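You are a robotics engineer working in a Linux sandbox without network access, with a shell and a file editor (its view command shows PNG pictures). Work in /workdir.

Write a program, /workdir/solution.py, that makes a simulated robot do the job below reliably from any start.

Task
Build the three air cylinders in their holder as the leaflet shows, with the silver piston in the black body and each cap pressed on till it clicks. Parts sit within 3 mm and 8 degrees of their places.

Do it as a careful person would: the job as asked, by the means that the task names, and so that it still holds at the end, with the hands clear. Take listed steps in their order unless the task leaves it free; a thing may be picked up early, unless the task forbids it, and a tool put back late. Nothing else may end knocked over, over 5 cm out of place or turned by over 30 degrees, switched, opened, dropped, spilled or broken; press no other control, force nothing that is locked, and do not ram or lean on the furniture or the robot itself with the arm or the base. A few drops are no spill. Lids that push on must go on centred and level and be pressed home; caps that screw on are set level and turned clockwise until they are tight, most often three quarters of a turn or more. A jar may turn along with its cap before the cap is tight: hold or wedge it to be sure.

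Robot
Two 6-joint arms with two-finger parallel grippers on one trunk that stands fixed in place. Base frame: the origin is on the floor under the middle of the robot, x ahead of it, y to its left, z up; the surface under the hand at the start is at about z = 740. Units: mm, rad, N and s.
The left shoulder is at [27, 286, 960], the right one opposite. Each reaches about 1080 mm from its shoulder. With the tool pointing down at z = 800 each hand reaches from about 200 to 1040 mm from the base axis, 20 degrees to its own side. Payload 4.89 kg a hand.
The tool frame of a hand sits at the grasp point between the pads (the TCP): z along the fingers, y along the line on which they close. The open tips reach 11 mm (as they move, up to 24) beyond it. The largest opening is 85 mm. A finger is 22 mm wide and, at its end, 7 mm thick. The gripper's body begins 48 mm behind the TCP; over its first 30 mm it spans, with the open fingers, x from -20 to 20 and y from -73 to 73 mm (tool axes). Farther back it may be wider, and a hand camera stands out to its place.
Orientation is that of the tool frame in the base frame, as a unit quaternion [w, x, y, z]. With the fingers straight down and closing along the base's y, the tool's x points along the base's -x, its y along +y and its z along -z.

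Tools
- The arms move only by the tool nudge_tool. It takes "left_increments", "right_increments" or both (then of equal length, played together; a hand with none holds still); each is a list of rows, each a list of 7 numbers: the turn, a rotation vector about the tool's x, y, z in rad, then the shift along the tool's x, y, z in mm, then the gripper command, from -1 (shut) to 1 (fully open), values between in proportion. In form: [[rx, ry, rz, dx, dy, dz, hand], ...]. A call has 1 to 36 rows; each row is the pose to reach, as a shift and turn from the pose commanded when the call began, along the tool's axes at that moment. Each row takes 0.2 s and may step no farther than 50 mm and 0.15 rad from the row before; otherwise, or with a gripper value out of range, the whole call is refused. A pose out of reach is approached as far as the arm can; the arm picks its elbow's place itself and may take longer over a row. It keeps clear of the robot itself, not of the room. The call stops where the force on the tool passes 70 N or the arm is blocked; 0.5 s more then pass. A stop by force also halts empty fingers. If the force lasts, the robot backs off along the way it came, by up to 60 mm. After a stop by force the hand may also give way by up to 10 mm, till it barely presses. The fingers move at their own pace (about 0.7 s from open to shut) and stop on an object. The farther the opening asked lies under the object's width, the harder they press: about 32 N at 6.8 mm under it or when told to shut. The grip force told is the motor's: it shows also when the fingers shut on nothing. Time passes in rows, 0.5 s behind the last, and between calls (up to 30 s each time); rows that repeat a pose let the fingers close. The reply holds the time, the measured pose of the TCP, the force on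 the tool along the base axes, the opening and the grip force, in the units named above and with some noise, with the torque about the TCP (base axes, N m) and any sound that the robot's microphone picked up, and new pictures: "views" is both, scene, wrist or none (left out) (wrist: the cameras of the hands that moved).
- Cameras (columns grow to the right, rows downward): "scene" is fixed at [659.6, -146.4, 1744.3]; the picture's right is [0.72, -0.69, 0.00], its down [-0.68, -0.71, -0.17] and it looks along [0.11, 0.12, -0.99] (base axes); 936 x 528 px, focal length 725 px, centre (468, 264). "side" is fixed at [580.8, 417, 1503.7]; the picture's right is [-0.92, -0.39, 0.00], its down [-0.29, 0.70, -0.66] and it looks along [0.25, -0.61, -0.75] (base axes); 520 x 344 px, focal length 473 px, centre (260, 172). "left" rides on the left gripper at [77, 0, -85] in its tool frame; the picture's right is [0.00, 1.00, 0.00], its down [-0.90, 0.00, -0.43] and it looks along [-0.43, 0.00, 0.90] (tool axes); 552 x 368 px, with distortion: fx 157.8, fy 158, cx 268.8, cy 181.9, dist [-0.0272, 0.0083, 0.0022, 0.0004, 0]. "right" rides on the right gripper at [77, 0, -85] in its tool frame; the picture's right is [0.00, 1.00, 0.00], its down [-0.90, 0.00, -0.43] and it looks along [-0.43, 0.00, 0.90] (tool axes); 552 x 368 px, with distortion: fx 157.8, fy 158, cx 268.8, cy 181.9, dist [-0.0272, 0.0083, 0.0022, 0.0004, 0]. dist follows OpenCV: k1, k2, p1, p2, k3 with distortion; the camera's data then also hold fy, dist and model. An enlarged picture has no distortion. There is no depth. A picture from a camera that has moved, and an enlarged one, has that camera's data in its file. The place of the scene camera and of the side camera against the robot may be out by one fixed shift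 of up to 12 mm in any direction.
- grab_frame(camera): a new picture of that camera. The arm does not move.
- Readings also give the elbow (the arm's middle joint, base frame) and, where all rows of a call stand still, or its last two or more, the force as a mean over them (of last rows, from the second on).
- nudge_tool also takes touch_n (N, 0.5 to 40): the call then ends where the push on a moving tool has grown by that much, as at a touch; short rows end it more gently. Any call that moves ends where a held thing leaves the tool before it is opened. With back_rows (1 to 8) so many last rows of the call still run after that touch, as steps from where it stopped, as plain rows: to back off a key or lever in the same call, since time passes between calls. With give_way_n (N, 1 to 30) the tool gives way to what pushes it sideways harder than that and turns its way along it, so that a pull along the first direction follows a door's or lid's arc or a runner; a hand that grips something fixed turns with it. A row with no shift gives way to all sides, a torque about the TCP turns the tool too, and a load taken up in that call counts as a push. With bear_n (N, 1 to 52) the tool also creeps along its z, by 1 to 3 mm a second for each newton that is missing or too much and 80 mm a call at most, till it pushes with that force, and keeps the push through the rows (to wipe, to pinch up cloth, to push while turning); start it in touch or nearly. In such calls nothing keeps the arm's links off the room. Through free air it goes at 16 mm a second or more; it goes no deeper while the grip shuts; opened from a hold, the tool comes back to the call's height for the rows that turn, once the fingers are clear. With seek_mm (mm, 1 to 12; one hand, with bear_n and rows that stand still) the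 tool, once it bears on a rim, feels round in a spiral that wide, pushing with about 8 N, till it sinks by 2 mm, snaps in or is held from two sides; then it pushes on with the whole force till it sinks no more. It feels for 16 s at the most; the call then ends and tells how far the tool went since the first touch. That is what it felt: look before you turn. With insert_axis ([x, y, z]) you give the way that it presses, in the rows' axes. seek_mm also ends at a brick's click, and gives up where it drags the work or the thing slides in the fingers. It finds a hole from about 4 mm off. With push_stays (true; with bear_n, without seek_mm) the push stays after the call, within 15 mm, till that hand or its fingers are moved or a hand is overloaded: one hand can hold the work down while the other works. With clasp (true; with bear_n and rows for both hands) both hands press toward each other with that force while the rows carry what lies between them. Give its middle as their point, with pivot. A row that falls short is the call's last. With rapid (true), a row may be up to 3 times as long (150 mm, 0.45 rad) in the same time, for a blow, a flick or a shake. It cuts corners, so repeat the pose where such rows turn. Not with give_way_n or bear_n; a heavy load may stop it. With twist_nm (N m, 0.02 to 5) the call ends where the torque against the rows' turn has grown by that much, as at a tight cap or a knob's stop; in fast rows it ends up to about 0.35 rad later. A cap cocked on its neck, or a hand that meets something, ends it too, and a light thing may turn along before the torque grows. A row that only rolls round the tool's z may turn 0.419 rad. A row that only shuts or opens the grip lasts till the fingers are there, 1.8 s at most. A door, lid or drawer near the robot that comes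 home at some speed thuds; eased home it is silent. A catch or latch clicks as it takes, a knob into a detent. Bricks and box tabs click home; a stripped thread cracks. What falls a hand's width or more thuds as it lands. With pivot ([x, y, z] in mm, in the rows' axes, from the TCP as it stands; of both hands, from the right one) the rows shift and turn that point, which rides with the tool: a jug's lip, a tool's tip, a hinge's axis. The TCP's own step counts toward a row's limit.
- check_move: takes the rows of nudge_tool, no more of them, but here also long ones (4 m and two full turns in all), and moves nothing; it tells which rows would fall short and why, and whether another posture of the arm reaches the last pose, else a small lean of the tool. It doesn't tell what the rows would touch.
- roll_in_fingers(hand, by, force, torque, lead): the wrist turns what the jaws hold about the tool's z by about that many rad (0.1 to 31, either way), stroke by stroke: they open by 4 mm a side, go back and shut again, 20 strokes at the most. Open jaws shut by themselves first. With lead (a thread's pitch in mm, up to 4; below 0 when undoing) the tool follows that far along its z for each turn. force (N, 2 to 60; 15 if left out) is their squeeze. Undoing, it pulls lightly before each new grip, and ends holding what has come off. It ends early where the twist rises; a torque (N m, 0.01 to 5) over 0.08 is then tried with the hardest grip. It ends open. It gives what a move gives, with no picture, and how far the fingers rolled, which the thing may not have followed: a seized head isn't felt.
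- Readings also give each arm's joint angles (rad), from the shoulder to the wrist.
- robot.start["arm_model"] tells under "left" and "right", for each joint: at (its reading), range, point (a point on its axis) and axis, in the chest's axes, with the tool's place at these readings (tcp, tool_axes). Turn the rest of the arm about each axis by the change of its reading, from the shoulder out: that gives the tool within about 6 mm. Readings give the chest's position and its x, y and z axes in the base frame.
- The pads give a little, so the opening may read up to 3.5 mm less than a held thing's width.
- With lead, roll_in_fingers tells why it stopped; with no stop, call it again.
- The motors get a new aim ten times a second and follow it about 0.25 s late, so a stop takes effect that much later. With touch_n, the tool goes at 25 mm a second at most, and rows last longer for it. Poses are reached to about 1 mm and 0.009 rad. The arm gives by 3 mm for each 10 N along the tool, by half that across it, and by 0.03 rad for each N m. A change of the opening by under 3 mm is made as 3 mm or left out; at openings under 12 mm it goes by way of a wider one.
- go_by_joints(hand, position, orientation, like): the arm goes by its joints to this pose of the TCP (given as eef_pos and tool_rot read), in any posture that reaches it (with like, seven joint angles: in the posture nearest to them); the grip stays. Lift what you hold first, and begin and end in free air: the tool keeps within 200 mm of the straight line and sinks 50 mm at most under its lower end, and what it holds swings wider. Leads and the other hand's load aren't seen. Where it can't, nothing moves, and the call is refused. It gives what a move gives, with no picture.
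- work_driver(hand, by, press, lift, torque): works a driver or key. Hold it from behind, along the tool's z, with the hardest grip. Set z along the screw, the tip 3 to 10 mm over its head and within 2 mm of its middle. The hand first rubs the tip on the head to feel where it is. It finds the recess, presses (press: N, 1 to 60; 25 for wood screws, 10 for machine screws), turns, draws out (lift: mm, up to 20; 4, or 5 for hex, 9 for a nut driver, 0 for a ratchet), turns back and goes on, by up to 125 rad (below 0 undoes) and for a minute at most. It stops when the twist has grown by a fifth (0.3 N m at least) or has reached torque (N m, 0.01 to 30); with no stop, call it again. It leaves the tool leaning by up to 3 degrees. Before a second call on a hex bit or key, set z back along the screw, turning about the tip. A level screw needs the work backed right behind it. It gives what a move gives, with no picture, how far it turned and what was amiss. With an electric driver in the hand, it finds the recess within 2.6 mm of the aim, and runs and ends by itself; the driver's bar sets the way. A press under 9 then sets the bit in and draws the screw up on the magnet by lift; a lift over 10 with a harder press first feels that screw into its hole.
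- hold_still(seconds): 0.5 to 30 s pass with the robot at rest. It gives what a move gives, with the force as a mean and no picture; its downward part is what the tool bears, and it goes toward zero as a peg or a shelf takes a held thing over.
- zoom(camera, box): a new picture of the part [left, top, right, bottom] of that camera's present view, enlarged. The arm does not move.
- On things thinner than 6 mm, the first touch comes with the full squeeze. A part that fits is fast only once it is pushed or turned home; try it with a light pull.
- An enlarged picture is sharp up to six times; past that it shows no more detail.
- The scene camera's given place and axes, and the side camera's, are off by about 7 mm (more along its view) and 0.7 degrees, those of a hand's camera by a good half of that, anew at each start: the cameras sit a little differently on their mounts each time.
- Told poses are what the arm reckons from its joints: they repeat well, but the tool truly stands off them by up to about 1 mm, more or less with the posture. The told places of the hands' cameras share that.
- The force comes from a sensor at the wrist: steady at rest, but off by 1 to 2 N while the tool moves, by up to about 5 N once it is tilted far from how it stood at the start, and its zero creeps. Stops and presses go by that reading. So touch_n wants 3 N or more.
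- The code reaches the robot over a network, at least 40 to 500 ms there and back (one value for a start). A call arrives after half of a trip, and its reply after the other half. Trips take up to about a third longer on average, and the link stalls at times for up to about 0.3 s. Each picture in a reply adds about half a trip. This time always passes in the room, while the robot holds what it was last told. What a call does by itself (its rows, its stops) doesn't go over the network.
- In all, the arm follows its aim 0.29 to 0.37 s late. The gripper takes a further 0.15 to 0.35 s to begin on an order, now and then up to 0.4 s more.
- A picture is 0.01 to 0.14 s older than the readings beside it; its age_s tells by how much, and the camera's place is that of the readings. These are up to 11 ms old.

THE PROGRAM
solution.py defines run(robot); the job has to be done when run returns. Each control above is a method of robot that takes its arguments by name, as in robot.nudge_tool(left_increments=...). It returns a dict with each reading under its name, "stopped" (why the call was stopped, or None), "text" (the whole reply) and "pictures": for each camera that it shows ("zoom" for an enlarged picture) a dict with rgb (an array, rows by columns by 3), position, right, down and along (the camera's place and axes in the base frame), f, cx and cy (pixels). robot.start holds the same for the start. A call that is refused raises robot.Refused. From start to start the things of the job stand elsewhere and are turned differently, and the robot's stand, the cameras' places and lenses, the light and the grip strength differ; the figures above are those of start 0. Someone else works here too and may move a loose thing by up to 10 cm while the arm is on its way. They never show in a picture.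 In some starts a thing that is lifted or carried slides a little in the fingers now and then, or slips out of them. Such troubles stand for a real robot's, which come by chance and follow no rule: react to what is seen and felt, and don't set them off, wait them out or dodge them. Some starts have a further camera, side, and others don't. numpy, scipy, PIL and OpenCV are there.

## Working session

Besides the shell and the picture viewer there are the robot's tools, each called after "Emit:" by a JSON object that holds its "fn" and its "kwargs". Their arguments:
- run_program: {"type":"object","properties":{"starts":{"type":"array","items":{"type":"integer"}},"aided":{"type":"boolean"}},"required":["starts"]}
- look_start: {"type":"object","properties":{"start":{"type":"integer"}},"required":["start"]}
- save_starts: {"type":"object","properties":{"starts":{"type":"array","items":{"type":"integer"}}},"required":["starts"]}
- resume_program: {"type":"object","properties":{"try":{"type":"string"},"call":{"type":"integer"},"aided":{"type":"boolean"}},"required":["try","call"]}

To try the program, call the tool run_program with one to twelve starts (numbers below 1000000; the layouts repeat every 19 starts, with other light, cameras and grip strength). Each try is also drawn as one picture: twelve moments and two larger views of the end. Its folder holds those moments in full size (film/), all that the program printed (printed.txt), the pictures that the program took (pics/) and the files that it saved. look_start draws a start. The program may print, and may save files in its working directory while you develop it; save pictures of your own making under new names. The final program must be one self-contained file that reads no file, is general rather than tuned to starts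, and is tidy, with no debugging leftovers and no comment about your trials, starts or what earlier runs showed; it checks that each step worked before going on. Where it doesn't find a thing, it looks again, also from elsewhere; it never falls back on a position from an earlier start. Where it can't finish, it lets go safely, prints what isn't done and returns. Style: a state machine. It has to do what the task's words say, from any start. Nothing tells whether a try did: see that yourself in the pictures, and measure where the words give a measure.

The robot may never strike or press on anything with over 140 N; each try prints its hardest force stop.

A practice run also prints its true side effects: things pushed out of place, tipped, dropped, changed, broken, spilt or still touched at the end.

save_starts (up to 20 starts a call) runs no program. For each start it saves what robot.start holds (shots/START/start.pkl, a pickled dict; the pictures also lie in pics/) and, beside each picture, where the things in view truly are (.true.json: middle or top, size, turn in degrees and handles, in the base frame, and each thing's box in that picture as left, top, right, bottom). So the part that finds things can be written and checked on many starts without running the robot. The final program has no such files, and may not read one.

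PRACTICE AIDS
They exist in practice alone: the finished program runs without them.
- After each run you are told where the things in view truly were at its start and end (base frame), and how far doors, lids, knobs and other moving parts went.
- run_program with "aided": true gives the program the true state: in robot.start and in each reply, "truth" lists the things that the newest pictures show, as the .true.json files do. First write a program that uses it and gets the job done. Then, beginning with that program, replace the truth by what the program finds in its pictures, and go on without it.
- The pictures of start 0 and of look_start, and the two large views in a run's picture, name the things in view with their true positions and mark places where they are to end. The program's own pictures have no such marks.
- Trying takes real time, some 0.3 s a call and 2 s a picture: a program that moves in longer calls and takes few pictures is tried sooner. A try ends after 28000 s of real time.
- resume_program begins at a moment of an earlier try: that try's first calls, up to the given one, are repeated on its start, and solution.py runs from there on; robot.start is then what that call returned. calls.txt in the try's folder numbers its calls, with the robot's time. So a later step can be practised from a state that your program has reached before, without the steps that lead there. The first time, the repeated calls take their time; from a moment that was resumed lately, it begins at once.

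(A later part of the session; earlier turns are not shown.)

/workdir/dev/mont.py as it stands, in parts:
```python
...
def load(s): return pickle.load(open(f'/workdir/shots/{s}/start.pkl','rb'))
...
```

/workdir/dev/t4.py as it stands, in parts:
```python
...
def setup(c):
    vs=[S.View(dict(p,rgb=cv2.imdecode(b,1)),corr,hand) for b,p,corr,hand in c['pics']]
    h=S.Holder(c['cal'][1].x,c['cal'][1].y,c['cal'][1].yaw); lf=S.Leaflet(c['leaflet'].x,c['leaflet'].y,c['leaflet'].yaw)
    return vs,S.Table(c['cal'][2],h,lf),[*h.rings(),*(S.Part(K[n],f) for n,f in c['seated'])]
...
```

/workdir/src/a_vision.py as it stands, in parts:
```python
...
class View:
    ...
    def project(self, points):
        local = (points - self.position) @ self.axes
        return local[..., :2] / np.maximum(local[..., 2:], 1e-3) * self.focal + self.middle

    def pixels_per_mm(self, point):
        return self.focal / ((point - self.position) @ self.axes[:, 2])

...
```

```bash
cd /workdir; sed -n 1,300p src/c_job.py
```

```text
# ------------------------------------------------------------------------------------- the job

STEPS = [(seat, kind) for layer in (BODIES, (BLACK_PISTON, SILVER_PISTON, BLACK_PISTON), [SPRING] * 3, [CAP] * 3)
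         for seat, kind in enumerate(layer)]
SEAT_NAMES = ("left", "middle", "right")
LOOKOUTS = [np.array([x, y, TABLE_Z]) for x in (670, 790, 910, 1030) for y in range(300, -620, -220)]
TRAVEL_Z = 808.0        # for the hand and what it carries; the rods end at 794
FINGER_PLAY = 12.0
SQUEEZE = 8.0
LEAN_RANGE = (-1.15, 0.9)
MAX_SETBACKS = 8


class State(Enum):
    FIND_HOLDER = auto()
    CALIBRATE = auto()
    SURVEY = auto()
    SEARCH = auto()
    CHOOSE = auto()
    LOCATE = auto()
    PICK = auto()
    SET_DOWN = auto()
    ALIGN = auto()
    INSERT = auto()
    PRESS = auto()
    VERIFY = auto()
    RECOVER = auto()
    SKIP = auto()
    FINISH = auto()
    DONE = auto()


@dataclass(eq=False)
class Grasp:
    arm: Arm
    part: Part
    yaw: float
    lean: float
    cost: float = 0.0
    depth: float = None     # set for a fallen part: how far the fingers reach below its axis

    @property
    def pose(self):
        part, kind, axes = self.part, self.part.kind, tool_axes(self.yaw, self.lean)
        tip = tip_reach(kind.grip_width)
        if self.depth is None:
            height = kind.grip_height + 6 * math.cos(self.lean) + 11 * math.sin(self.lean)
            return Pose(part.foot + UP * height - axes[:, 2] * (tip - 6), self.yaw, self.lean)
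        hold = part.foot + part.axis * kind.turning_grip
        corner = at_height(hold, max(hold[2] - self.depth, part.lowest + 1.5, TABLE_Z + 1.5))
        return Pose(corner - axes @ [11 * np.clip(self.lean / 0.3, -1, 1), 0, tip], self.yaw, self.lean)


def cheapest(options, extra_cost):
    """The option whose cost is least once the extra cost, which is slow to work out, is added."""
    best, least = None, math.inf
    for cost, option in sorted(options, key=lambda pair: pair[0]):
        if cost >= least:
            break
        cost += extra_cost(option)
        if cost < least:
            best, least = option, cost
    return best, least


class Job:
    def __init__(self, robot):
        self.robot = robot
        self.arms = [Arm(robot, "left"), Arm(robot, "right")]
        self.steps, self.undone = list(STEPS), []
        self.stacks = [[], [], []]      # seated parts, placed from the floor of their ring
        self.loose, self.bare_spots = [], np.zeros((0, 3))
        self.holder = self.leaflet = self.scene_holder = self.scene_shift = None
        self.grasp = self.views = self.held = self.goal = None
        self.setbacks = self.misses = 0
        self.doubt_map()

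    def run(self):
        state = State.FIND_HOLDER
        while state is not State.DONE:
            try:
                state = getattr(self, state.name.lower())()
            except (Setback, self.robot.Refused) as setback:
                print(f"Setback in {state.name.lower()}: {setback}")
                self.setbacks += 1
                if state is State.FINISH:
                    state = State.DONE
                elif self.setbacks > MAX_SETBACKS + 3:
                    state = State.FINISH
                else:
                    state = State.RECOVER
        for seat, kind in self.undone + self.steps:
            print(f"Not done: {kind.name} of the {SEAT_NAMES[seat]} cylinder.")
        if not self.undone + self.steps:
            print("All three cylinders are built, and each cap clicked.")

    @property
    def seat(self):
        return self.steps[0][0]

    @property
    def kind(self):
        return self.steps[0][1]

    def next_step(self):
        self.steps.pop(0)
        self.setbacks, self.goal = 0, None
        self.doubt_map()
        return State.CHOOSE

    # Getting about

    def stack(self, seat, ring):
        return [part.moved(ring.foot) for part in self.stacks[seat]]

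    def seated(self):
        return [part for seat, ring in enumerate(self.holder.rings()) for part in self.stack(seat, ring)]

    def crowding(self, arm, pose, gap, part):
        """What it costs to have the hand there, working on this part; infinite where it cannot be."""
        if not (arm.reaches(pose) and arm.reaches(pose.shifted(UP * (TRAVEL_Z - TABLE_Z)))):
            return math.inf
        points = hand_points(pose, gap)
        if abs(points[:, 1] - self.holder.y).max() > max(400, abs(pose.position[1] - self.holder.y) + 130):
            return math.inf
        low = points[points[:, 2] < max(TRAVEL_Z, points[:, 2].min() + 10)]
        things = [self.holder, *self.seated(), *(thing for thing in self.loose if thing is not part)]
        room = min(self.leaflet.distance(points).min() - 6, low[:, 2].min() - TABLE_Z + 4,
                   *(thing.distance(low).min() for thing in things))
        return 1.5 * max(0.0, 5 - room) + 10 * max(0.0, 1 - room)

    def lifted(self, pose):
        """The pose, raised till the hand and its load pass over everything on the table."""
        lowest = hand_points(pose, self.arm.opening)[:, 2].min()
        if self.held is not None:
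            lowest = min(lowest, in_base_frame(self.held, pose).lowest)
        return pose.shifted(UP * max(0.0, TRAVEL_Z - lowest))

    def drawn_back(self, pose):
        """The pose, drawn toward the robot till it is within reach and clear of the leaflet."""
        points = hand_points(pose, self.arm.opening)
        for shift in np.arange(0, -400, -4)[:, None] * unit((pose.position - self.arm.shoulder) * [1, 1, 0]):
            if self.arm.reaches(pose.shifted(shift)):
                if self.leaflet is None or self.leaflet.distance(points + shift).min() > 12:
                    return pose.shifted(shift)
        raise Setback("there is no free way for the hand")

    def travel(self, goal):
        """Up, across in front of the leaflet, and down to the goal."""
        step = 45 if self.held is None else 30
        start, end = self.lifted(self.arm.aim), self.lifted(goal)
        crossing = [self.drawn_back(self.lifted(pose)) for pose in start.steps_to(end, 0.9 * step)[:-1]]
        self.arm.move(start, *crossing, end, goal, step=step)

    def park(self):
        if np.linalg.norm(self.arm.position - self.arm.home.position) > 5:
            self.travel(self.arm.home)

    def use(self, arm):
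        if arm is not self.arm:
            self.park()
            self.arm = arm

    def look_from(self, pose, point, half_height):
        self.travel(self.drawn_back(self.lifted(pose)))
        return self.arm.look(point, half_height)

    def view_from_above(self, point, half_height):
        """Aims the nearer hand's camera at a place on the table from high up."""
        self.use(min(self.arms, key=lambda arm: abs(arm.shoulder[1] - point[1])))
        position = np.array([min(point[0] + 30, 900), np.clip(point[1], -420, 420), TABLE_Z + 180])
        self.arm.opening = Arm.FULL_GAP
        return self.look_from(Pose(position, 0.0, np.interp(point[0], [800, 1050], [0, 0.5])), point, half_height)

    # Taking stock

    def overviews(self):
        yield View(self.robot.grab_frame(camera="scene")["pictures"]["scene"])
        for y in (-120, 120):
            self.use(self.arms[y < 0])
            yield self.look_from(Pose(np.array([700, y, TABLE_Z + 240]), 0.0, 0.3), np.array([850, y, TABLE_Z]), 300)

    def find_holder(self):
        for arm in self.arms:
            self.use(arm)
            self.park()
        for view in self.overviews():
            holder, contrast = find_holder(view, WORK_AREA.mean(0), np.ptp(WORK_AREA, axis=0) / 2 - 70, 2,
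                                           spread(0.5, 0.035))
            if contrast > 0.5:
                self.holder = self.scene_holder = holder
                self.leaflet = find_leaflet(view, holder)
                return State.CALIBRATE
        print("The holder was not found.")
        return State.FINISH

    def move_holder(self, holder):
        """Takes a better reading of the holder; the leaflet, first seen with it, moves along."""
        self.leaflet = replace(self.leaflet, x=self.leaflet.x + holder.x - self.holder.x,
                               y=self.leaflet.y + holder.y - self.holder.y)
        self.holder = holder

    def calibrate(self):
        def look(twist, height, aside, half_height):
            centre = at_height(self.holder.centre, Holder.RIM_Z)
            yaw = arm.bearing(centre) + twist
            return self.look_from(Pose(centre + turn(UP * yaw) @ [45, aside, height], yaw), centre, half_height)

        for arm in self.arms:
            self.use(arm)
            arm.opening = Arm.FULL_GAP
            views = [look(-0.1, 150, 0, 105)]
            yaws = self.holder.yaw + spread(0.06, 0.02)
            self.move_holder(find_holder(views[0], self.holder.centre[:2], (45, 45), 1, yaws)[0])
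            views += [look(twist, 78, aside, 85) for twist, aside in ((-1.1, 0), (-0.3, 55), (0.2, -55), (1.1, 0))]
            arm.correction, holder = refine_camera(views, self.holder)
            if np.median([scored(ring, [view]).score for ring in holder.rings() for view in views]) < 0.5:
                raise Setback("the hand camera's pictures of the rings do not agree")
            self.move_holder(holder)
            arm.table = Table(np.median([table_hue(view, holder) for view in views], 0), holder, self.leaflet)
        self.scene_shift = self.holder.centre - self.scene_holder.centre
        return State.SURVEY

    def scene_view(self, picture):
        view = View(picture)
        view.correct(np.r_[self.scene_shift @ view.told_axes, 0, 0, 0])
        return view

    def doubt_map(self, lost_at=None):
        """Allows a new survey and a new search, which begins where a part was lost."""
        middle = at_height(WORK_AREA.mean(0) if lost_at is None else lost_at, TABLE_Z)
        self.lookouts = sorted([middle, *LOOKOUTS], key=lambda point: np.linalg.norm(point - middle))
        self.surveyed, self.refuted = False, []

    def survey(self):
        """Maps the upright parts and the bare table from overlapping enlargements of the scene picture."""
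        self.park()
        overview = self.scene_view(self.robot.grab_frame(camera="scene")["pictures"]["scene"])
        table = Table(table_hue(overview, self.holder), self.holder, self.leaflet)
        spots = grid(np.arange(*WORK_AREA[:, 0], 15), np.arange(*WORK_AREA[:, 1], 15), [TABLE_Z])[:, :, 0]
        bare = overview.shows(spots, [self.leaflet]) & has_hue(overview.colours(spots), table.hue)
        self.bare_spots = spots[ndimage.binary_erosion(bare, np.ones((5, 5)))]
        pixels, size = overview.project(spots[bare]), np.array(overview.rgb.shape[1::-1])
        tile, overlap = size // 3, 55 * overview.pixels_per_mm(self.holder.centre)
        counts = np.ceil((size - overlap) / (tile - overlap)).astype(int)
        found = []
        for corner in grid(*(np.linspace(0, end, n) for end, n in zip(size - tile, counts))).reshape(-1, 2):
            inside = (pixels > corner + overlap / 2) & (pixels < corner + tile - overlap / 2)
            if inside.all(1).sum() >= 12:
                reply = self.robot.zoom(camera="scene", box=[int(v) for v in (*corner, *(corner + tile))])
                found += table.standing_parts(self.scene_view(reply["pictures"]["zoom"]))
        self.loose, self.surveyed = best_readings(found), True
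        return State.CHOOSE

    def update_map(self, views):
        """Replaces the upright parts in the middle of these hand views by what the views show."""
        found = [part for view in views for part in self.arm.table.standing_parts(view)]
        fallen = [part for part in self.loose if not part.stands]
        unseen = [part for part in self.loose if part.stands
                  and not any(view.shows(part.centre + circle(12) * 30).mean() > 0.8 for view in views)
                  and not any(new.overlaps(part) for new in found)]
        self.loose = best_readings(fallen + unseen + found)

    def part_at(self, spot, views):
        """The best reading of a loose part of the needed kind near the spot."""
        seated = self.seated()
        part = self.arm.table.part_at(self.kind, spot, views, [*self.holder.rings(), *seated], 1.15)
        if any(old.kind is part.kind and np.linalg.norm(old.centre - part.centre) < 10 for old in seated):
            part.score = 0.0
        return part

    def search(self):
        """Looks at the next patch of the table with a hand camera, also for parts that have fallen over."""
        view = self.view_from_above(self.lookouts.pop(0), 95)
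        self.update_map([view])
        spots = [spot for spot in busy_spots(view, max(12.0, self.kind.radius))
                 if not any(part.score > 0.75 and part.distance(spot) < 2 for part in self.loose)]
        found = [self.part_at(spot, [view]) for spot in spots]
        self.loose = best_readings(self.loose + [part for part in found if part.score > 0.45])
        return State.CHOOSE

    # Picking

    def candidates(self):
        return [part for part in self.loose if part.kind is self.kind and part.score > 0.45
                and not any(old.overlaps(part) for old in self.refuted)]

    def upright_grasps(self, part):
        """Grasps with which the same arm can also bring the part over its seat."""
        over_seat = Part(part.kind, at_height(self.holder.ring(self.seat).foot, TRAVEL_Z))
        for arm, lean in itertools.product(self.arms, np.arange(0, 0.62, 0.05)):
            if arm.reaches(Grasp(arm, over_seat, arm.bearing(over_seat.foot), lean).pose):
                for twist in spread(1.56, 0.13):
                    yield Grasp(arm, part, arm.bearing(part.foot) + twist, lean, 60 * lean + 2 * abs(twist))

    def turning_grasps(self, part):
        """Grasps across a fallen part. Those from which it can be stood up at once come cheaper."""
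```

```bash
cd /workdir; sed -n 300,600p src/c_job.py
```

```text
        """Grasps across a fallen part. Those from which it can be stood up at once come cheaper."""
        heading = math.atan2(part.axis[1], part.axis[0])
        yaws = heading + (spread(3, 0.3) if math.sin(part.tilt) < 0.12 else np.array([0, math.pi]))
        for arm, yaw, lean, depth in itertools.product(self.arms, yaws, np.arange(-1, 0.65, 0.1), (8, 5, 2)):
            twist = wrapped(yaw - arm.bearing(part.foot))
            if abs(twist) > Arm.MAX_TWIST:
                continue
            grasp = Grasp(arm, part, arm.bearing(part.foot) + twist, lean, 2 * abs(twist) + 8 - depth, depth)
            held = in_tool_frame(part, grasp.pose)
            ends = [(penalty, setting_pose(held, np.zeros(3), 0.0, tilt)) for penalty, tilt in part.kind.rests]
            costs = [penalty + 8 * (lean ** 2 + end.lean ** 2) for penalty, end in ends
                     if LEAN_RANGE[0] < end.lean < LEAN_RANGE[1]
                     and hand_points(end, part.kind.grip_width)[:, 2].min() > -0.5]
            if costs:
                yield replace(grasp, cost=grasp.cost + min(costs))

    def plan_grasp(self, part):
        """The arm, lean and turn that leave the most room for the fingers."""
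        grasps = self.upright_grasps(part) if part.stands else self.turning_grasps(part)
        grasp, cost = cheapest([(grasp.cost + 2 * (grasp.arm is not self.arm), grasp) for grasp in grasps],
                               lambda grasp: self.crowding(grasp.arm, grasp.pose,
                                                           part.kind.grip_width + FINGER_PLAY, part))
        return grasp and replace(grasp, cost=cost)

    def choose(self):
        """Makes sure that all parts of the needed kind are accounted for, then takes the handiest."""
        if not self.steps:
            return State.FINISH
        grasps = [grasp for grasp in map(self.plan_grasp, self.candidates()) if grasp is not None]
        if len(grasps) < sum(kind is self.kind for _, kind in self.steps):
            if not self.surveyed:
                return State.SURVEY
            if self.lookouts:
                return State.SEARCH
        if not grasps:
            self.setbacks += 2
            raise Setback(f"no {self.kind.name} is within sight and reach")
        self.grasp = min(grasps, key=lambda grasp: (grasp.part.stands,
                                                    grasp.cost + 60 * max(0.0, 0.7 - grasp.part.score)))
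        return State.LOCATE

    def locate(self):
        """Looks at the chosen part and its neighbours from either side."""
        arm, expected = self.grasp.arm, self.grasp.part
        self.use(arm)
        arm.opening = self.kind.grip_width + FINGER_PLAY
        yaw, lean = arm.bearing(expected.foot), np.interp(expected.foot[0], [880, 1050], [0, 0.5])
        poses = [Pose(expected.centre + turn(UP * yaw) @ [10, aside, 85], yaw, lean) for aside in (50, -50)]
        poses.sort(key=lambda pose: np.linalg.norm(pose.position - arm.position))
        self.views = [self.look_from(pose, expected.centre, 60) for pose in poses]
        self.update_map(self.views)
        near = [part for part in self.candidates() if expected.distance(part.centre) < 15]
        part = self.part_at(max(near, key=lambda part: part.score, default=expected).centre, self.views)
        rivals = [other for other in self.loose if other.overlaps(part) and other.kind is not part.kind]
        if part.score < max([0.5] + [other.score - 0.1 for other in rivals]):
            self.refuted.append(expected)
            return State.CHOOSE
        self.loose = [other for other in self.loose if not other.overlaps(part)] + [part]
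        self.grasp = self.plan_grasp(part)
        if self.grasp is None:
            raise Setback(f"the {self.kind.name} is out of reach")
        return State.PICK if self.grasp.arm is arm else State.LOCATE

    def pick(self):
        """Takes a last look from just above the part, then closes the fingers on it."""
        arm, kind, planned = self.arm, self.kind, self.grasp.part
        fingertips = hand_points(self.grasp.pose, arm.opening)[:, 2].min()
        self.travel(self.grasp.pose.shifted(UP * (planned.highest + 10 - fingertips)))
        view = arm.look(planned.centre, 30)
        others = [*self.holder.rings(), *self.seated()]
        part = refine(search_level(planned, [view], 2, 0.5, others), [*self.views, view], shift_freedoms(3, 0.5),
                      others)
        if scored(part, [view], others).score < 0.55 * planned.score:
            raise Setback(f"the {kind.name} is no longer where it was")
        pose = replace(self.grasp, part=part).pose
        if arm.move(pose.raised_to(arm.aim.position[2]), pose, step=5, touch_n=4):
            if arm.position[2] > pose.position[2] + 2:
                raise Setback(f"the fingers met something on their way to the {kind.name}")
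        arm.set_fingers(kind.grip_width - SQUEEZE)
        held = in_tool_frame(part, arm)
        self.held = Part(kind, held.centre * [1, 0, 1] - unit(held.axis * [1, 0, 1]) * kind.height / 2,
                         held.axis * [1, 0, 1])
        self.loose.remove(planned)
        self.misses, arm.heard_click = 0, False
        self.check_grip()
        return State.ALIGN if planned.stands else State.SET_DOWN

    def is_holding(self):
        return self.held is not None and -3.8 < self.arm.gap - self.held.kind.grip_width < 2.5

    def check_grip(self):
        if not self.is_holding():
            raise Setback(f"the {self.kind.name} is not in the fingers")

    def let_go(self):
        self.arm.set_fingers(self.held.kind.grip_width + FINGER_PLAY)
        self.held = None
        self.arm.move(self.lifted(self.arm.aim).shifted(UP * 12), step=15)

    # Standing a part on the table

    def free_spots(self):
        """Clear places on the table in front of the holder, each with a cost."""
        spots = self.holder.centre + grid(np.arange(-170, -70, 30), spread(270, 30), [0]).reshape(-1, 3)
        spots[:, 2] = TABLE_Z
        room = np.min([thing.distance(spots + 5 * UP) for thing in self.loose] + [self.holder.outside(spots)], 0)
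        bare = [np.any(np.linalg.norm(self.bare_spots - spot, axis=1) < 15) for spot in spots]
        costs = np.maximum(0, 70 - room) + 20 * np.logical_not(bare) + 0.01 * abs(spots[:, 1] - self.arm.position[1])
        return sorted(zip(costs, spots), key=lambda pair: pair[0])[:20]

    def plan_setting(self):
        """Where to stand the held part; failing that, where to lay it so that it can be stood up next."""
        arm, held, gap = self.arm, self.held, self.held.kind.grip_width + FINGER_PLAY

        def crowding(pose):
            part = in_base_frame(held, pose)
            cost = self.crowding(arm, pose, gap, None)
            if part.tilt > 0.1 and cost < math.inf:
                twist = wrapped(math.atan2(part.axis[1], part.axis[0]) - arm.bearing(part.foot))
                raising = Grasp(arm, part, arm.bearing(part.foot) + twist, -0.9, depth=8).pose
                cost += self.crowding(arm, raising, gap, None) if abs(twist) < 2 else math.inf
            return cost

        options = [(cost + penalty + 2 * abs(twist), setting_pose(held, spot, arm.bearing(spot) + twist, tilt))
                   for penalty, tilt in held.kind.rests if LEAN_RANGE[0] < righting_lean(held, tilt) < LEAN_RANGE[1]
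                   for cost, spot in self.free_spots() for twist in spread(2.4, 0.4)]
        return cheapest(options, crowding)[0]

    def put_down(self):
        pose = self.plan_setting()
        if pose is None:
            self.held = replace(self.held, axis=-UP)
            raise Setback(f"there is no way to put the {self.held.kind.name} down")
        self.travel(pose.shifted(UP * 12))
        self.arm.move(pose.shifted(UP * -6), step=1.5, touch_n=4)
        self.check_grip()
        self.loose.append(replace(in_base_frame(self.held, pose), score=0.7))
        self.let_go()

    def set_down(self):
        """Stands up a part that had fallen over. It counts as a setback, so that it cannot go on for ever."""
        self.put_down()
        self.setbacks += 1
        return State.SKIP if self.setbacks > MAX_SETBACKS else State.CHOOSE

    # Placing

    def measure_seat(self, view, others):
        """The ring and the parts in it, which stand anywhere within their play."""
        ring = self.arm.table.holder.ring(self.seat)
        parts = self.stack(self.seat, ring)
        found = refine(search_level(ring, [view], 2, 0.5, [*others, *parts]), [view], shift_freedoms(2, 0.5),
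                       [*others, *parts])
        parts = self.stack(self.seat, found)
        for index, part in enumerate(parts[:2]):
            part = self.measure_seated(part, view, [*others, found, *parts[:index], *parts[index + 1:]])
            if part.score > 0.6:
                parts[index] = part.moved(UP * (parts[index].foot[2] - part.foot[2]))
        return found, parts

    @staticmethod
    def measure_seated(part, view, others):
        starts = part, search_level(part, [view], 2.5, 0.5, others)
        fits = [refine(start, [view], shift_freedoms(0.6, 0.1), others) for start in starts]
        return fits[fits[1].score > fits[0].score + 0.08]

    def align(self):
        """Carries the part over its seat and measures both in one picture."""
        arm, ring = self.arm, self.arm.table.holder.ring(self.seat)
        pose = setting_pose(self.held, at_height(ring.foot, TRAVEL_Z), arm.bearing(ring.foot))
        if not arm.reaches(pose):
            raise Setback(f"the {self.kind.name} has turned too far in the fingers")
        self.goal = at_height(ring.foot, 0.0)
        self.travel(pose)
        self.check_grip()
        view = arm.look(at_height(ring.foot, TRAVEL_Z - 12), 38)
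        part = fit_held(in_base_frame(self.held, arm), view, arm.axes[:, 1])
        ring, parts = self.measure_seat(view, [part])
        if min(part.score, ring.score) < 0.35:
            raise Setback(f"the {self.kind.name} or its seat cannot be made out")
        self.held = in_tool_frame(part, arm)
        mate = [ring, *parts[:2]][-1]
        self.goal = at_height(mate.foot, ring.foot[2] - Holder.FLOOR_Z)
        return State.INSERT

    def is_in(self):
        self.check_grip()
        return in_base_frame(self.held, self.arm).foot[2] - self.goal[2] < self.kind.release_z + 3

    def insert(self):
        """Lowers the part till it bears. After a miss it is measured again, and then felt in."""
        arm, kind = self.arm, self.kind

        def pose_at(z):
            return setting_pose(self.held, self.goal + UP * z, arm.aim.yaw)

        for _ in range(3):
            arm.move(pose_at(kind.entry_z + 8), step=15, touch_n=5)
            if abs(in_base_frame(self.held, arm).foot - self.goal)[:2].max() < 0.6:
                break
        self.check_grip()
        if not arm.move(pose_at(kind.entry_z - 4), step=1.2, touch_n=6):
            arm.move(pose_at(kind.release_z - 2), step=2, touch_n=6)
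        if not self.is_in() and self.misses:
            arm.press_down(8, seek_mm=3)
        if not self.is_in():
            self.misses += 1
            if self.misses >= 3:
                raise Setback(f"the {kind.name} does not go in")
            return State.ALIGN
        if kind is CAP:
            return State.PRESS
        self.let_go()
        return State.VERIFY

    def press(self):
        """Presses the cap home in the grip, or else with the fingertips on either side of the rod."""
        arm = self.arm
        if self.held is not None:
            if not arm.heard_click:
                arm.press_down(28)
            self.let_go()
        for force in (35, 48):
            if not arm.heard_click:
                top = Pose(self.goal + UP * (CAP.home_z + CAP.height + tip_reach(16)), arm.bearing(self.goal))
                arm.opening = 16
                self.travel(top.shifted(UP * 12))
                arm.move(top.shifted(UP * -2), step=2, touch_n=5)
                arm.press_down(force)
                arm.opening = CAP.grip_width + FINGER_PLAY
                arm.move(self.lifted(arm.aim).shifted(UP * 12), step=15)
        return State.VERIFY

    def sits_home(self, least_score):
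        """Looks for the part in its seat, from where the hand is and then from either side."""
        arm, kind = self.arm, self.kind
        for twist in (None, 0.7, -0.7):
            if twist is not None:
                self.travel(self.drawn_back(Pose(self.goal + UP * 842, arm.bearing(self.goal) + twist)))
            view = arm.look(self.goal + UP * 775, 35)
            new = Part(kind, self.goal + UP * kind.home_z)
            ring, parts = self.measure_seat(view, [new])
            new = self.measure_seated(new.moved(UP * (ring.foot[2] - Holder.FLOOR_Z - self.goal[2])), view,
                                      [ring, *parts])
            if new.score > least_score and np.linalg.norm((new.foot - ring.foot)[:2]) < 3:
                self.seen_stack = [part.moved(-ring.foot) for part in (*parts, new)]
                return True
        return False

    def verify(self):
        """Checks that the part is home, and notes where the parts stand within their play."""
        if not self.sits_home(0.6):
            raise Setback(f"the {self.kind.name} is not seen in its place")
        self.stacks[self.seat] = self.seen_stack
        return State.SKIP if self.kind is CAP and not self.arm.heard_click else self.next_step()

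    # When things go wrong

    def empty_hand(self):
        """Puts a held part on the table and draws the hand up."""
        if self.is_holding():
            self.put_down()
        elif self.held is not None:
            self.let_go()
        self.arm.move(self.lifted(self.arm.aim), step=20)

    def recover(self):
        """Frees the hand, sees whether the part came to its seat after all, and has the table mapped anew."""
        lost_at = self.arm.position
        self.empty_hand()
        if self.scene_shift is None:
            return State.FIND_HOLDER
        if self.setbacks > MAX_SETBACKS:
            return State.SKIP
        self.doubt_map(lost_at)
        if self.goal is not None and np.linalg.norm((lost_at - self.goal)[:2]) < 30 and self.sits_home(0.7):
            return State.PRESS if self.kind is CAP else State.VERIFY
        return State.SURVEY

    def skip(self):
        """Gives up the rest of this cylinder and goes on with the others."""
        abandoned = [step for step in self.steps if step[0] == self.seat]
        self.undone += abandoned
        self.steps = [step for step in self.steps if step not in abandoned[1:]]
        return self.next_step()

    def finish(self):
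        self.empty_hand()
        self.park()
        return State.DONE


def run(robot):
    Job(robot).run()
```

```bash
cd /workdir/dev; cat t4.py; cat t3.py; cat logs.py; cat inject.py; cat wrap.py; cat build.sh
```

```text
from logs import *
import solution as S, pickle, time
from multiprocessing import Pool
K={k.name:k for k in S.KINDS}
def setup(c):
    vs=[S.View(dict(p,rgb=cv2.imdecode(b,1)),corr,hand) for b,p,corr,hand in c['pics']]
    h=S.Holder(c['cal'][1].x,c['cal'][1].y,c['cal'][1].yaw); lf=S.Leaflet(c['leaflet'].x,c['leaflet'].y,c['leaflet'].yaw)
    return vs,S.Table(c['cal'][2],h,lf),[*h.rings(),*(S.Part(K[n],f) for n,f in c['seated'])]
def one(c):
    cv2.setNumThreads(1)
    vs,T,others=setup(c); t0=time.time(); rng=np.random.default_rng(c['n'])
    spot=np.array(c['truth']['centre'])+np.r_[rng.uniform(-8,8,2),0]
    p=T.part_at(K[c['kind']],spot,vs,others); tr=c['truth']; tilt=np.degrees(p.tilt); tt=tr['tilt']
    if c['kind']=='spring': tilt,tt=min(tilt,180-tilt),min(tt,180-tt)
    err=np.linalg.norm(p.centre-tr['centre']); bad=err>2.5 or abs(tilt-tt)>6
    im=np.hstack([cv2.resize(draw(v,[p],k=2,label='%s %d'%(c['run'][-2:],c['n']))[128:608,312:792],(260,260),interpolation=cv2.INTER_AREA) for v in vs])
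    return bad,tt,'%s %s #%d %-13s true %3d got %3.0f err %.1f score %.2f  %.1fs | %s'%('BAD' if bad else '   ',c['run'][-2:],c['n'],c['kind'],tt,tilt,err,p.score,time.time()-t0,' '.join('%.0f:%.2f'%(np.degrees(f.tilt),f.score) for f in T.fits)),im,p.score,c['kind']
if __name__=='__main__':
    C=[c for n in sys.argv[1].split(',') for c in pickle.load(open('/workdir/out/%s.pkl'%n,'rb'))]
    if len(sys.argv)>2: C=[c for c in C if eval(sys.argv[2])]
    with Pool(2) as P: R=P.map(one,C)
    for r in R:
        if r[0] or r[1]>3: print(r[2])
    for k in K: print(k,sorted(round(r[4],2) for r in R if r[5]==k and r[1]<=3)[:5])
    sheet([r[3] for r in R if r[0] or r[1]>3][:36],'fits',3,520)
"""every LOCATE in the logs that had a true part of that kind in the middle of its views"""
from logs import *
import solution as S, pickle, time
K={k.name:k for k in S.KINDS}
def word(k): return {'cap':'cap','spring':'spring'}.get(k) or k.replace(' body',' cylinder body')
def cases(runs):
    out=[]
    for run in runs:
        g=Log(run).calibrate(S); seen=[]
        for t in g.T:
            if t['state']!='locate' or len(g.shots(t))<2: continue
            ks=g.shots(t)[:2]; vs=[g.view(k) for k in ks]
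            rays=[v.axes@S.unit([(276-v.middle[0])/v.focal,(184-v.middle[1])/v.focal,1]) for v in vs]
            spot=np.mean([v.position+r*(752-v.position[2])/r[2] for v,r in zip(vs,rays)],0)
            tr=[x for k in ks for x in g.truth(k)]
            near=[x for x in tr if word(t['kind']) in x['name'] and np.linalg.norm(np.array(x['centre'])[:2]-spot[:2])<18 and not (abs(x['centre'][0]-840)<3 and x['tilt']<3)]
            seated=[S.Part(K[n],S.at_height(x['centre'],x['foot_top_z'][0])) for x in {str(x):x for x in tr}.values() for n in K if word(n) in x['name'] and abs(x['centre'][0]-840)<3 and x['tilt']<3 and g.holder.outside(np.array(x['centre']))<0]
            key=near and (t['kind'],tuple(np.round(np.array(near[0]['centre'])/6)))
            if not near or seen.count(key)>=2: continue
            seen.append(key)
            for v in vs: v.tensors={}
            out.append(dict(run=run,n=t['n'],kind=t['kind'],spot=spot,truth=near[0],pics=[(cv2.imencode('.png',v.rgb)[1],{a:b for a,b in g.pic(k).items() if a!='rgb'},g.cal[g.L[k][1]['camera']][0],v.hand) for k,v in zip(ks,vs)],cal=g.cal[g.L[ks[0]][1]['camera']],leaflet=g.leaflet,seated=[(p.kind.name,p.foot) for p in seated]))
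    return out
if __name__=='__main__':
    runs=sys.argv[2:]; c=cases(runs); pickle.dump(c,open('/workdir/out/%s.pkl'%sys.argv[1],'wb')); print(len(c),sum(x['truth']['tilt']>3 for x in c))
import pickle, cv2, numpy as np, sys, re
sys.path[:0] = ['/workdir', '/workdir/dev']
from scipy.spatial.transform import Rotation as Rot
from pics import sheet, draw
class Log:
    def __init__(s, run):
        s.run = run; s.L = pickle.load(open('/workdir/runs/%s/log.pkl' % run, 'rb')); s.cal = {}
        s.T = []
        for l in open('/workdir/runs/%s/printed.txt' % run):
            m = re.match(r'\s*(\d+) #(\d+) (.*?)(\d?) (find_holder|calibrate|survey|search|locate|pick|set_down|align|insert|press|verify|recover|skip|finish)(.*)', l)
            if m: s.T.append(dict(n=int(m[2]), kind=m[3], seat=int(m[4] or 0), state=m[5], info=m[6].strip()))
        for a, b in zip(s.T, s.T[1:] + [dict(n=len(s.L))]): a['end'] = b['n']
    def pic(s, k):
        p = dict(next(iter(s.L[k][2]['pictures'].values()))); p['rgb'] = cv2.imdecode(p['rgb'], 1); return p
    def shots(s, t): return [k for k in range(t['n'], t['end']) if s.L[k][0] in ('zoom', 'grab_frame')]
    def hand(s, k, side):
        while side + '_eef_pos' not in s.L[k][2]: k -= 1
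        r = s.L[k][2]; q = r[side + '_tool_rot']
        return np.array(r[side + '_eef_pos']), Rot.from_quat([*q[1:], q[0]]).as_matrix(), r[side + '_finger_gap']
    def calibrate(s, S):
        v = S.View(s.pic(s.shots(s.T[0])[0])); s.scene_holder, _ = S.find_holder(v, S.WORK_AREA.mean(0), np.ptp(S.WORK_AREA, axis=0) / 2 - 70, 2, S.spread(0.5, 0.035))
        leaflet = S.find_leaflet(v, s.scene_holder); ks = s.shots(s.T[1])
        for side in ('left', 'right'):
            views = [S.View(s.pic(k), np.zeros(6), s.hand(k, side)) for k in ks if s.L[k][1]['camera'] == side]
            c, h = S.refine_camera(views, S.find_holder(views[0], s.scene_holder.centre[:2], (45, 45), 1, [s.scene_holder.yaw])[0])
            s.cal[side] = (c, h, np.median([S.table_hue(v, h) for v in views], 0))
        s.holder = h; s.shift = h.centre - s.scene_holder.centre
        s.leaflet = S.replace(leaflet, x=leaflet.x + s.shift[0], y=leaflet.y + s.shift[1]); s.S = S
        return s
    def view(s, k):
        S = s.S; side = s.L[k][1]['camera']
        if side == 'scene':
            v = S.View(s.pic(k)); v.correct(np.r_[s.shift @ v.told_axes, 0, 0, 0]); return v
        return S.View(s.pic(k), s.cal[side][0], s.hand(k, side))
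    def table(s, k):
        c, h, hue = s.cal[s.L[k][1]['camera']]; return s.S.Table(hue, h, s.leaflet)
    def truth(s, k): return s.L[k][2].get('truth') or []

# ---- development: lets parts fall on purpose, to practise the recovery
_P_DROP, _P_TILT = 0.55, 0.0
_plain_align, _plain_locate = Job.align, Job.locate
def _truth(s, kind):
    r = s.robot.log[-1][2]
    word = {'cap': 'cap', 'spring': 'spring'}.get(kind.name) or kind.name.replace(' body', ' cylinder body')
    return [(t['centre'], t.get('tilt'), t.get('yaw')) for t in r.get('truth') or [] if word in t['name']]
def _locate(s):
    try: return _plain_locate(s)
    finally:
        if getattr(s, '_dropped', None) == len(s.steps): print('      truth', _truth(s, s.kind))
def _align(s):
    if not hasattr(s, '_rng'): s._rng = np.random.default_rng(int(abs(s.robot.start['pictures']['scene']['position'][0]) * 10))
    if getattr(s, '_tried', None) != len(s.steps):
        s._tried = len(s.steps); u = s._rng.random(); arm = s.arm
        if u < _P_DROP + _P_TILT:
            s._dropped = len(s.steps); ring = arm.table.holder.ring(s.seat)
            if u < _P_DROP:
                goal = setting_pose(s.held, at_height(ring.foot, TRAVEL_Z), arm.bearing(ring.foot)); s.goal = at_height(ring.foot, 0.0)
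                a, b = s.lifted(arm.aim), s.lifted(goal)
                poses = arm.aim.steps_to(a, 30) + [s.drawn_back(s.lifted(p)) for p in a.steps_to(b, 27)]
                k = min(int(s._rng.integers(1, 8)), len(poses) - 1); poses = (poses + [poses[-1]] * 3)[:k + 3]
            else:
                spot = s.free_spots()[int(s._rng.integers(0, 6))][1]
                goal = Pose(spot, arm.bearing(spot) + s._rng.uniform(-.8, .8), s._rng.uniform(.75, 1.0))
                goal = s.lifted(goal); s.travel(goal); poses = [goal.shifted(UP * -s._rng.uniform(15, 40))] * 5; k = 2
            rows = [[*Rotation.from_matrix(arm.aim_axes.T @ p.axes).as_rotvec().tolist(), *((p.position - arm.aim.position) @ arm.aim_axes).tolist(),
                     2 * (arm.opening if i < k else s.kind.grip_width + 25) / 85 - 1] for i, p in enumerate(poses)]
            r = s.robot.nudge_tool(**{arm.side + '_increments': rows}); arm.read(r); arm.follow_aim(poses, True); arm.play([arm.aim])
            print('      INJECT drop of', s.kind.name, 'row', k, 'near', poses[k].position.round(), 'lean %.1f' % poses[k].lean)
            raise Setback('injected')
    return _plain_align(s)
Job.align, Job.locate = _align, _locate


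# ---- development logging
import pickle as _pk, time as _tm
np.set_printoptions(suppress=True, precision=2, linewidth=200)
class _Spy:
    def __init__(s, robot):
        s._r = robot; s.start = robot.start; s.Refused = robot.Refused; s.log = [('start', {}, s._slim(robot.start))]; s.t = 0
    def _slim(s, r):
        r = dict(r)
        r['pictures'] = {c: {k: (cv2.imencode('.png', v)[1] if k == 'rgb' else v) for k, v in p.items()} for c, p in (r.get('pictures') or {}).items()}
        return r
    def __getattr__(s, name):
        def call(**kw):
            r = getattr(s._r, name)(**kw); s.log.append((name, kw, s._slim(r))); s.t = r.get('time', s.t)
            if name == 'nudge_tool':
                ex = [l[:150] for l in r['text'].split('\n') if not l.startswith(('left', 'right', 'chest', 'time')) and 'changed by as much' not in l]
                if ex: print('      #%d' % (len(s.log) - 1), ex)
            return r
        return call
def _short(p): return '%s%s:%.2f' % (p.kind.name[0] + p.kind.name.split()[-1][:2], '' if p.stands else '/%.0f' % np.degrees(p.tilt), p.score)
def _trace(name):
    f = getattr(Job, name)
    def g(s):
        n = len(s.robot.log); step = '%s%d' % (s.kind.name, s.seat) if s.steps else ''
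        held = s.held; out = None; s.robot.job = s
        try:
            out = f(s)
        finally:
            info = ''
            if name == 'calibrate': info = [(a.correction[:3].round(1).tolist(), a.table and a.table.holder.centre[:2].round(1).tolist()) for a in s.arms]
            if name in ('survey', 'search'): info = ' '.join(_short(p) for p in s.loose if p.score > .4)
            if name == 'locate' and s.grasp: info = '%s lean %.2f yaw %.2f cost %.0f %s %s -> %s | %s' % (s.arm.side, s.grasp.lean, s.grasp.yaw, s.grasp.cost, s.grasp.part.centre.round(), _short(s.grasp.part), out and out.name, ' '.join('%.0f:%.2f' % (np.degrees(p.tilt), p.score) for p in getattr(s.arm.table, 'fits', [])))
            if name == 'pick': info = 'gap %.1f' % s.arm.gap
            if name == 'set_down': info = '%s %s yaw %.2f lean %.2f' % (s.loose[-1].centre.round(), _short(s.loose[-1]), s.arm.aim.yaw, s.arm.aim.lean)
            if name == 'align' and s.held is not None: info = 'slid %s tilt %.1f score %.2f goal %s' % (s.held.centre - held.centre, np.degrees(np.cross(held.axis, s.held.axis)[1]), s.held.score, s.goal - at_height(s.arm.table.holder.ring(s.seat).foot, 0))
            if name in ('insert', 'press'): info = getattr(s, '_last', '')
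            if name == 'verify' and step: info = [(p.foot[:2].round(1).tolist(), round(p.score, 2)) for p in s.stacks[int(step[-1])]]
            if name not in ('choose',): print('%5.0f #%d %s %s' % (s.robot.t, n, step, name), info)
        return out
    setattr(Job, name, g)
_is_in = Job.is_in
def _spy_in(s):
    s._last = 'off %s' % (in_base_frame(s.held, s.arm).foot - s.goal); return _is_in(s)
Job.is_in = _spy_in
for _s in State:
    if _s is not State.DONE: _trace(_s.name.lower())
def run(robot):
    spy = _Spy(robot); t0 = _tm.time()
    try:
        Job(spy).run()
    finally:
        print('wall', round(_tm.time() - t0), 'cpu', round(_tm.process_time()))
        if 'is_mock' not in dir(robot): _pk.dump(spy.log, open('log.pkl', 'wb'))
#!/bin/sh
# build.sh [extra files...] -> solution.py
cd /workdir; cat src/a_vision.py src/b_arm.py src/c_job.py "$@" > solution.py
```

```bash
cd /workdir/dev; cat > s1.py <<'E'
from t4 import *
C=[c for c in pickle.load(open('/workdir/out/c7.pkl','rb')) if c['kind']=='spring']
ims=[]
for c in C:
    print(c['run'],c['n'],c['truth']['tilt'],c['truth'].get('yaw'),c['truth']['centre'])
ly=[c for c in C if 3<c['truth']['tilt']<177]
for c in ly+[c for c in C if c not in ly][:2]:
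    vs,T,o=setup(c)
    for v in vs:
        p=v.project(np.array(c['truth']['centre'],float)).astype(int); r=int(16*v.pixels_per_mm(np.array(c['truth']['centre'])))
        ims.append(cv2.resize(cv2.getRectSubPix(v.rgb,(2*r,2*r),(float(p[0]),float(p[1]))),(300,300),interpolation=cv2.INTER_CUBIC))
rows=[np.hstack(ims[i:i+4]) for i in range(0,len(ims)//4*4,4)]
cv2.imwrite('/workdir/out/springs.png',np.vstack(rows)[...,::-1])
E
python s1.py
```

```text
007_start30 345 0 43.0 [725.0, -211.0, 748.0]
007_start30 375 0 -15.0 [834.0, 9.0, 748.0]
007_start30 392 0 117.0 [752.0, -337.0, 748.0]
007_start30 422 0 107.0 [751.0, -336.0, 748.0]
007_start30 438 0 63.0 [724.0, -211.0, 748.0]
007_start30 462 0 65.0 [729.0, -288.0, 748.0]
007_start30 499 90 -97.0 [747.0, -283.0, 747.0]
007_start30 541 90 -169.0 [699.0, -310.0, 747.0]
007_start30 569 90 163.0 [709.0, -298.0, 747.0]
007_start30 623 90 -170.0 [701.0, -311.0, 747.0]
007_start31 436 0 111.0 [764.0, -336.0, 748.0]
007_start31 621 0 104.0 [668.0, -76.0, 748.0]
007_start31 637 0 137.0 [788.0, -259.0, 765.0]
007_start31 649 0 166.0 [670.0, -190.0, 748.0]
007_start31 677 0 -10.0 [787.0, -256.0, 748.0]
007_start32 494 0 -78.0 [819.0, 19.0, 748.0]
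007_start32 517 0 -78.0 [819.0, 19.0, 748.0]
007_start32 540 0 85.0 [780.0, -486.0, 748.0]
007_start33 257 0 22.0 [920.0, -256.0, 748.0]
007_start33 285 0 8.0 [920.0, -256.0, 748.0]
007_start33 301 0 71.0 [981.0, -440.0, 748.0]
007_start33 317 0 -2.0 [919.0, -38.0, 748.0]
007_start33 345 0 -17.0 [919.0, -38.0, 748.0]
007_start34 442 0 -36.0 [658.0, 113.0, 748.0]
007_start34 459 0 -111.0 [891.0, -189.0, 748.0]
007_start35 473 0 90.0 [688.0, -85.0, 748.0]
007_start35 489 0 132.0 [623.0, -38.0, 748.0]
007_start35 516 0 151.0 [623.0, -38.0, 748.0]
```

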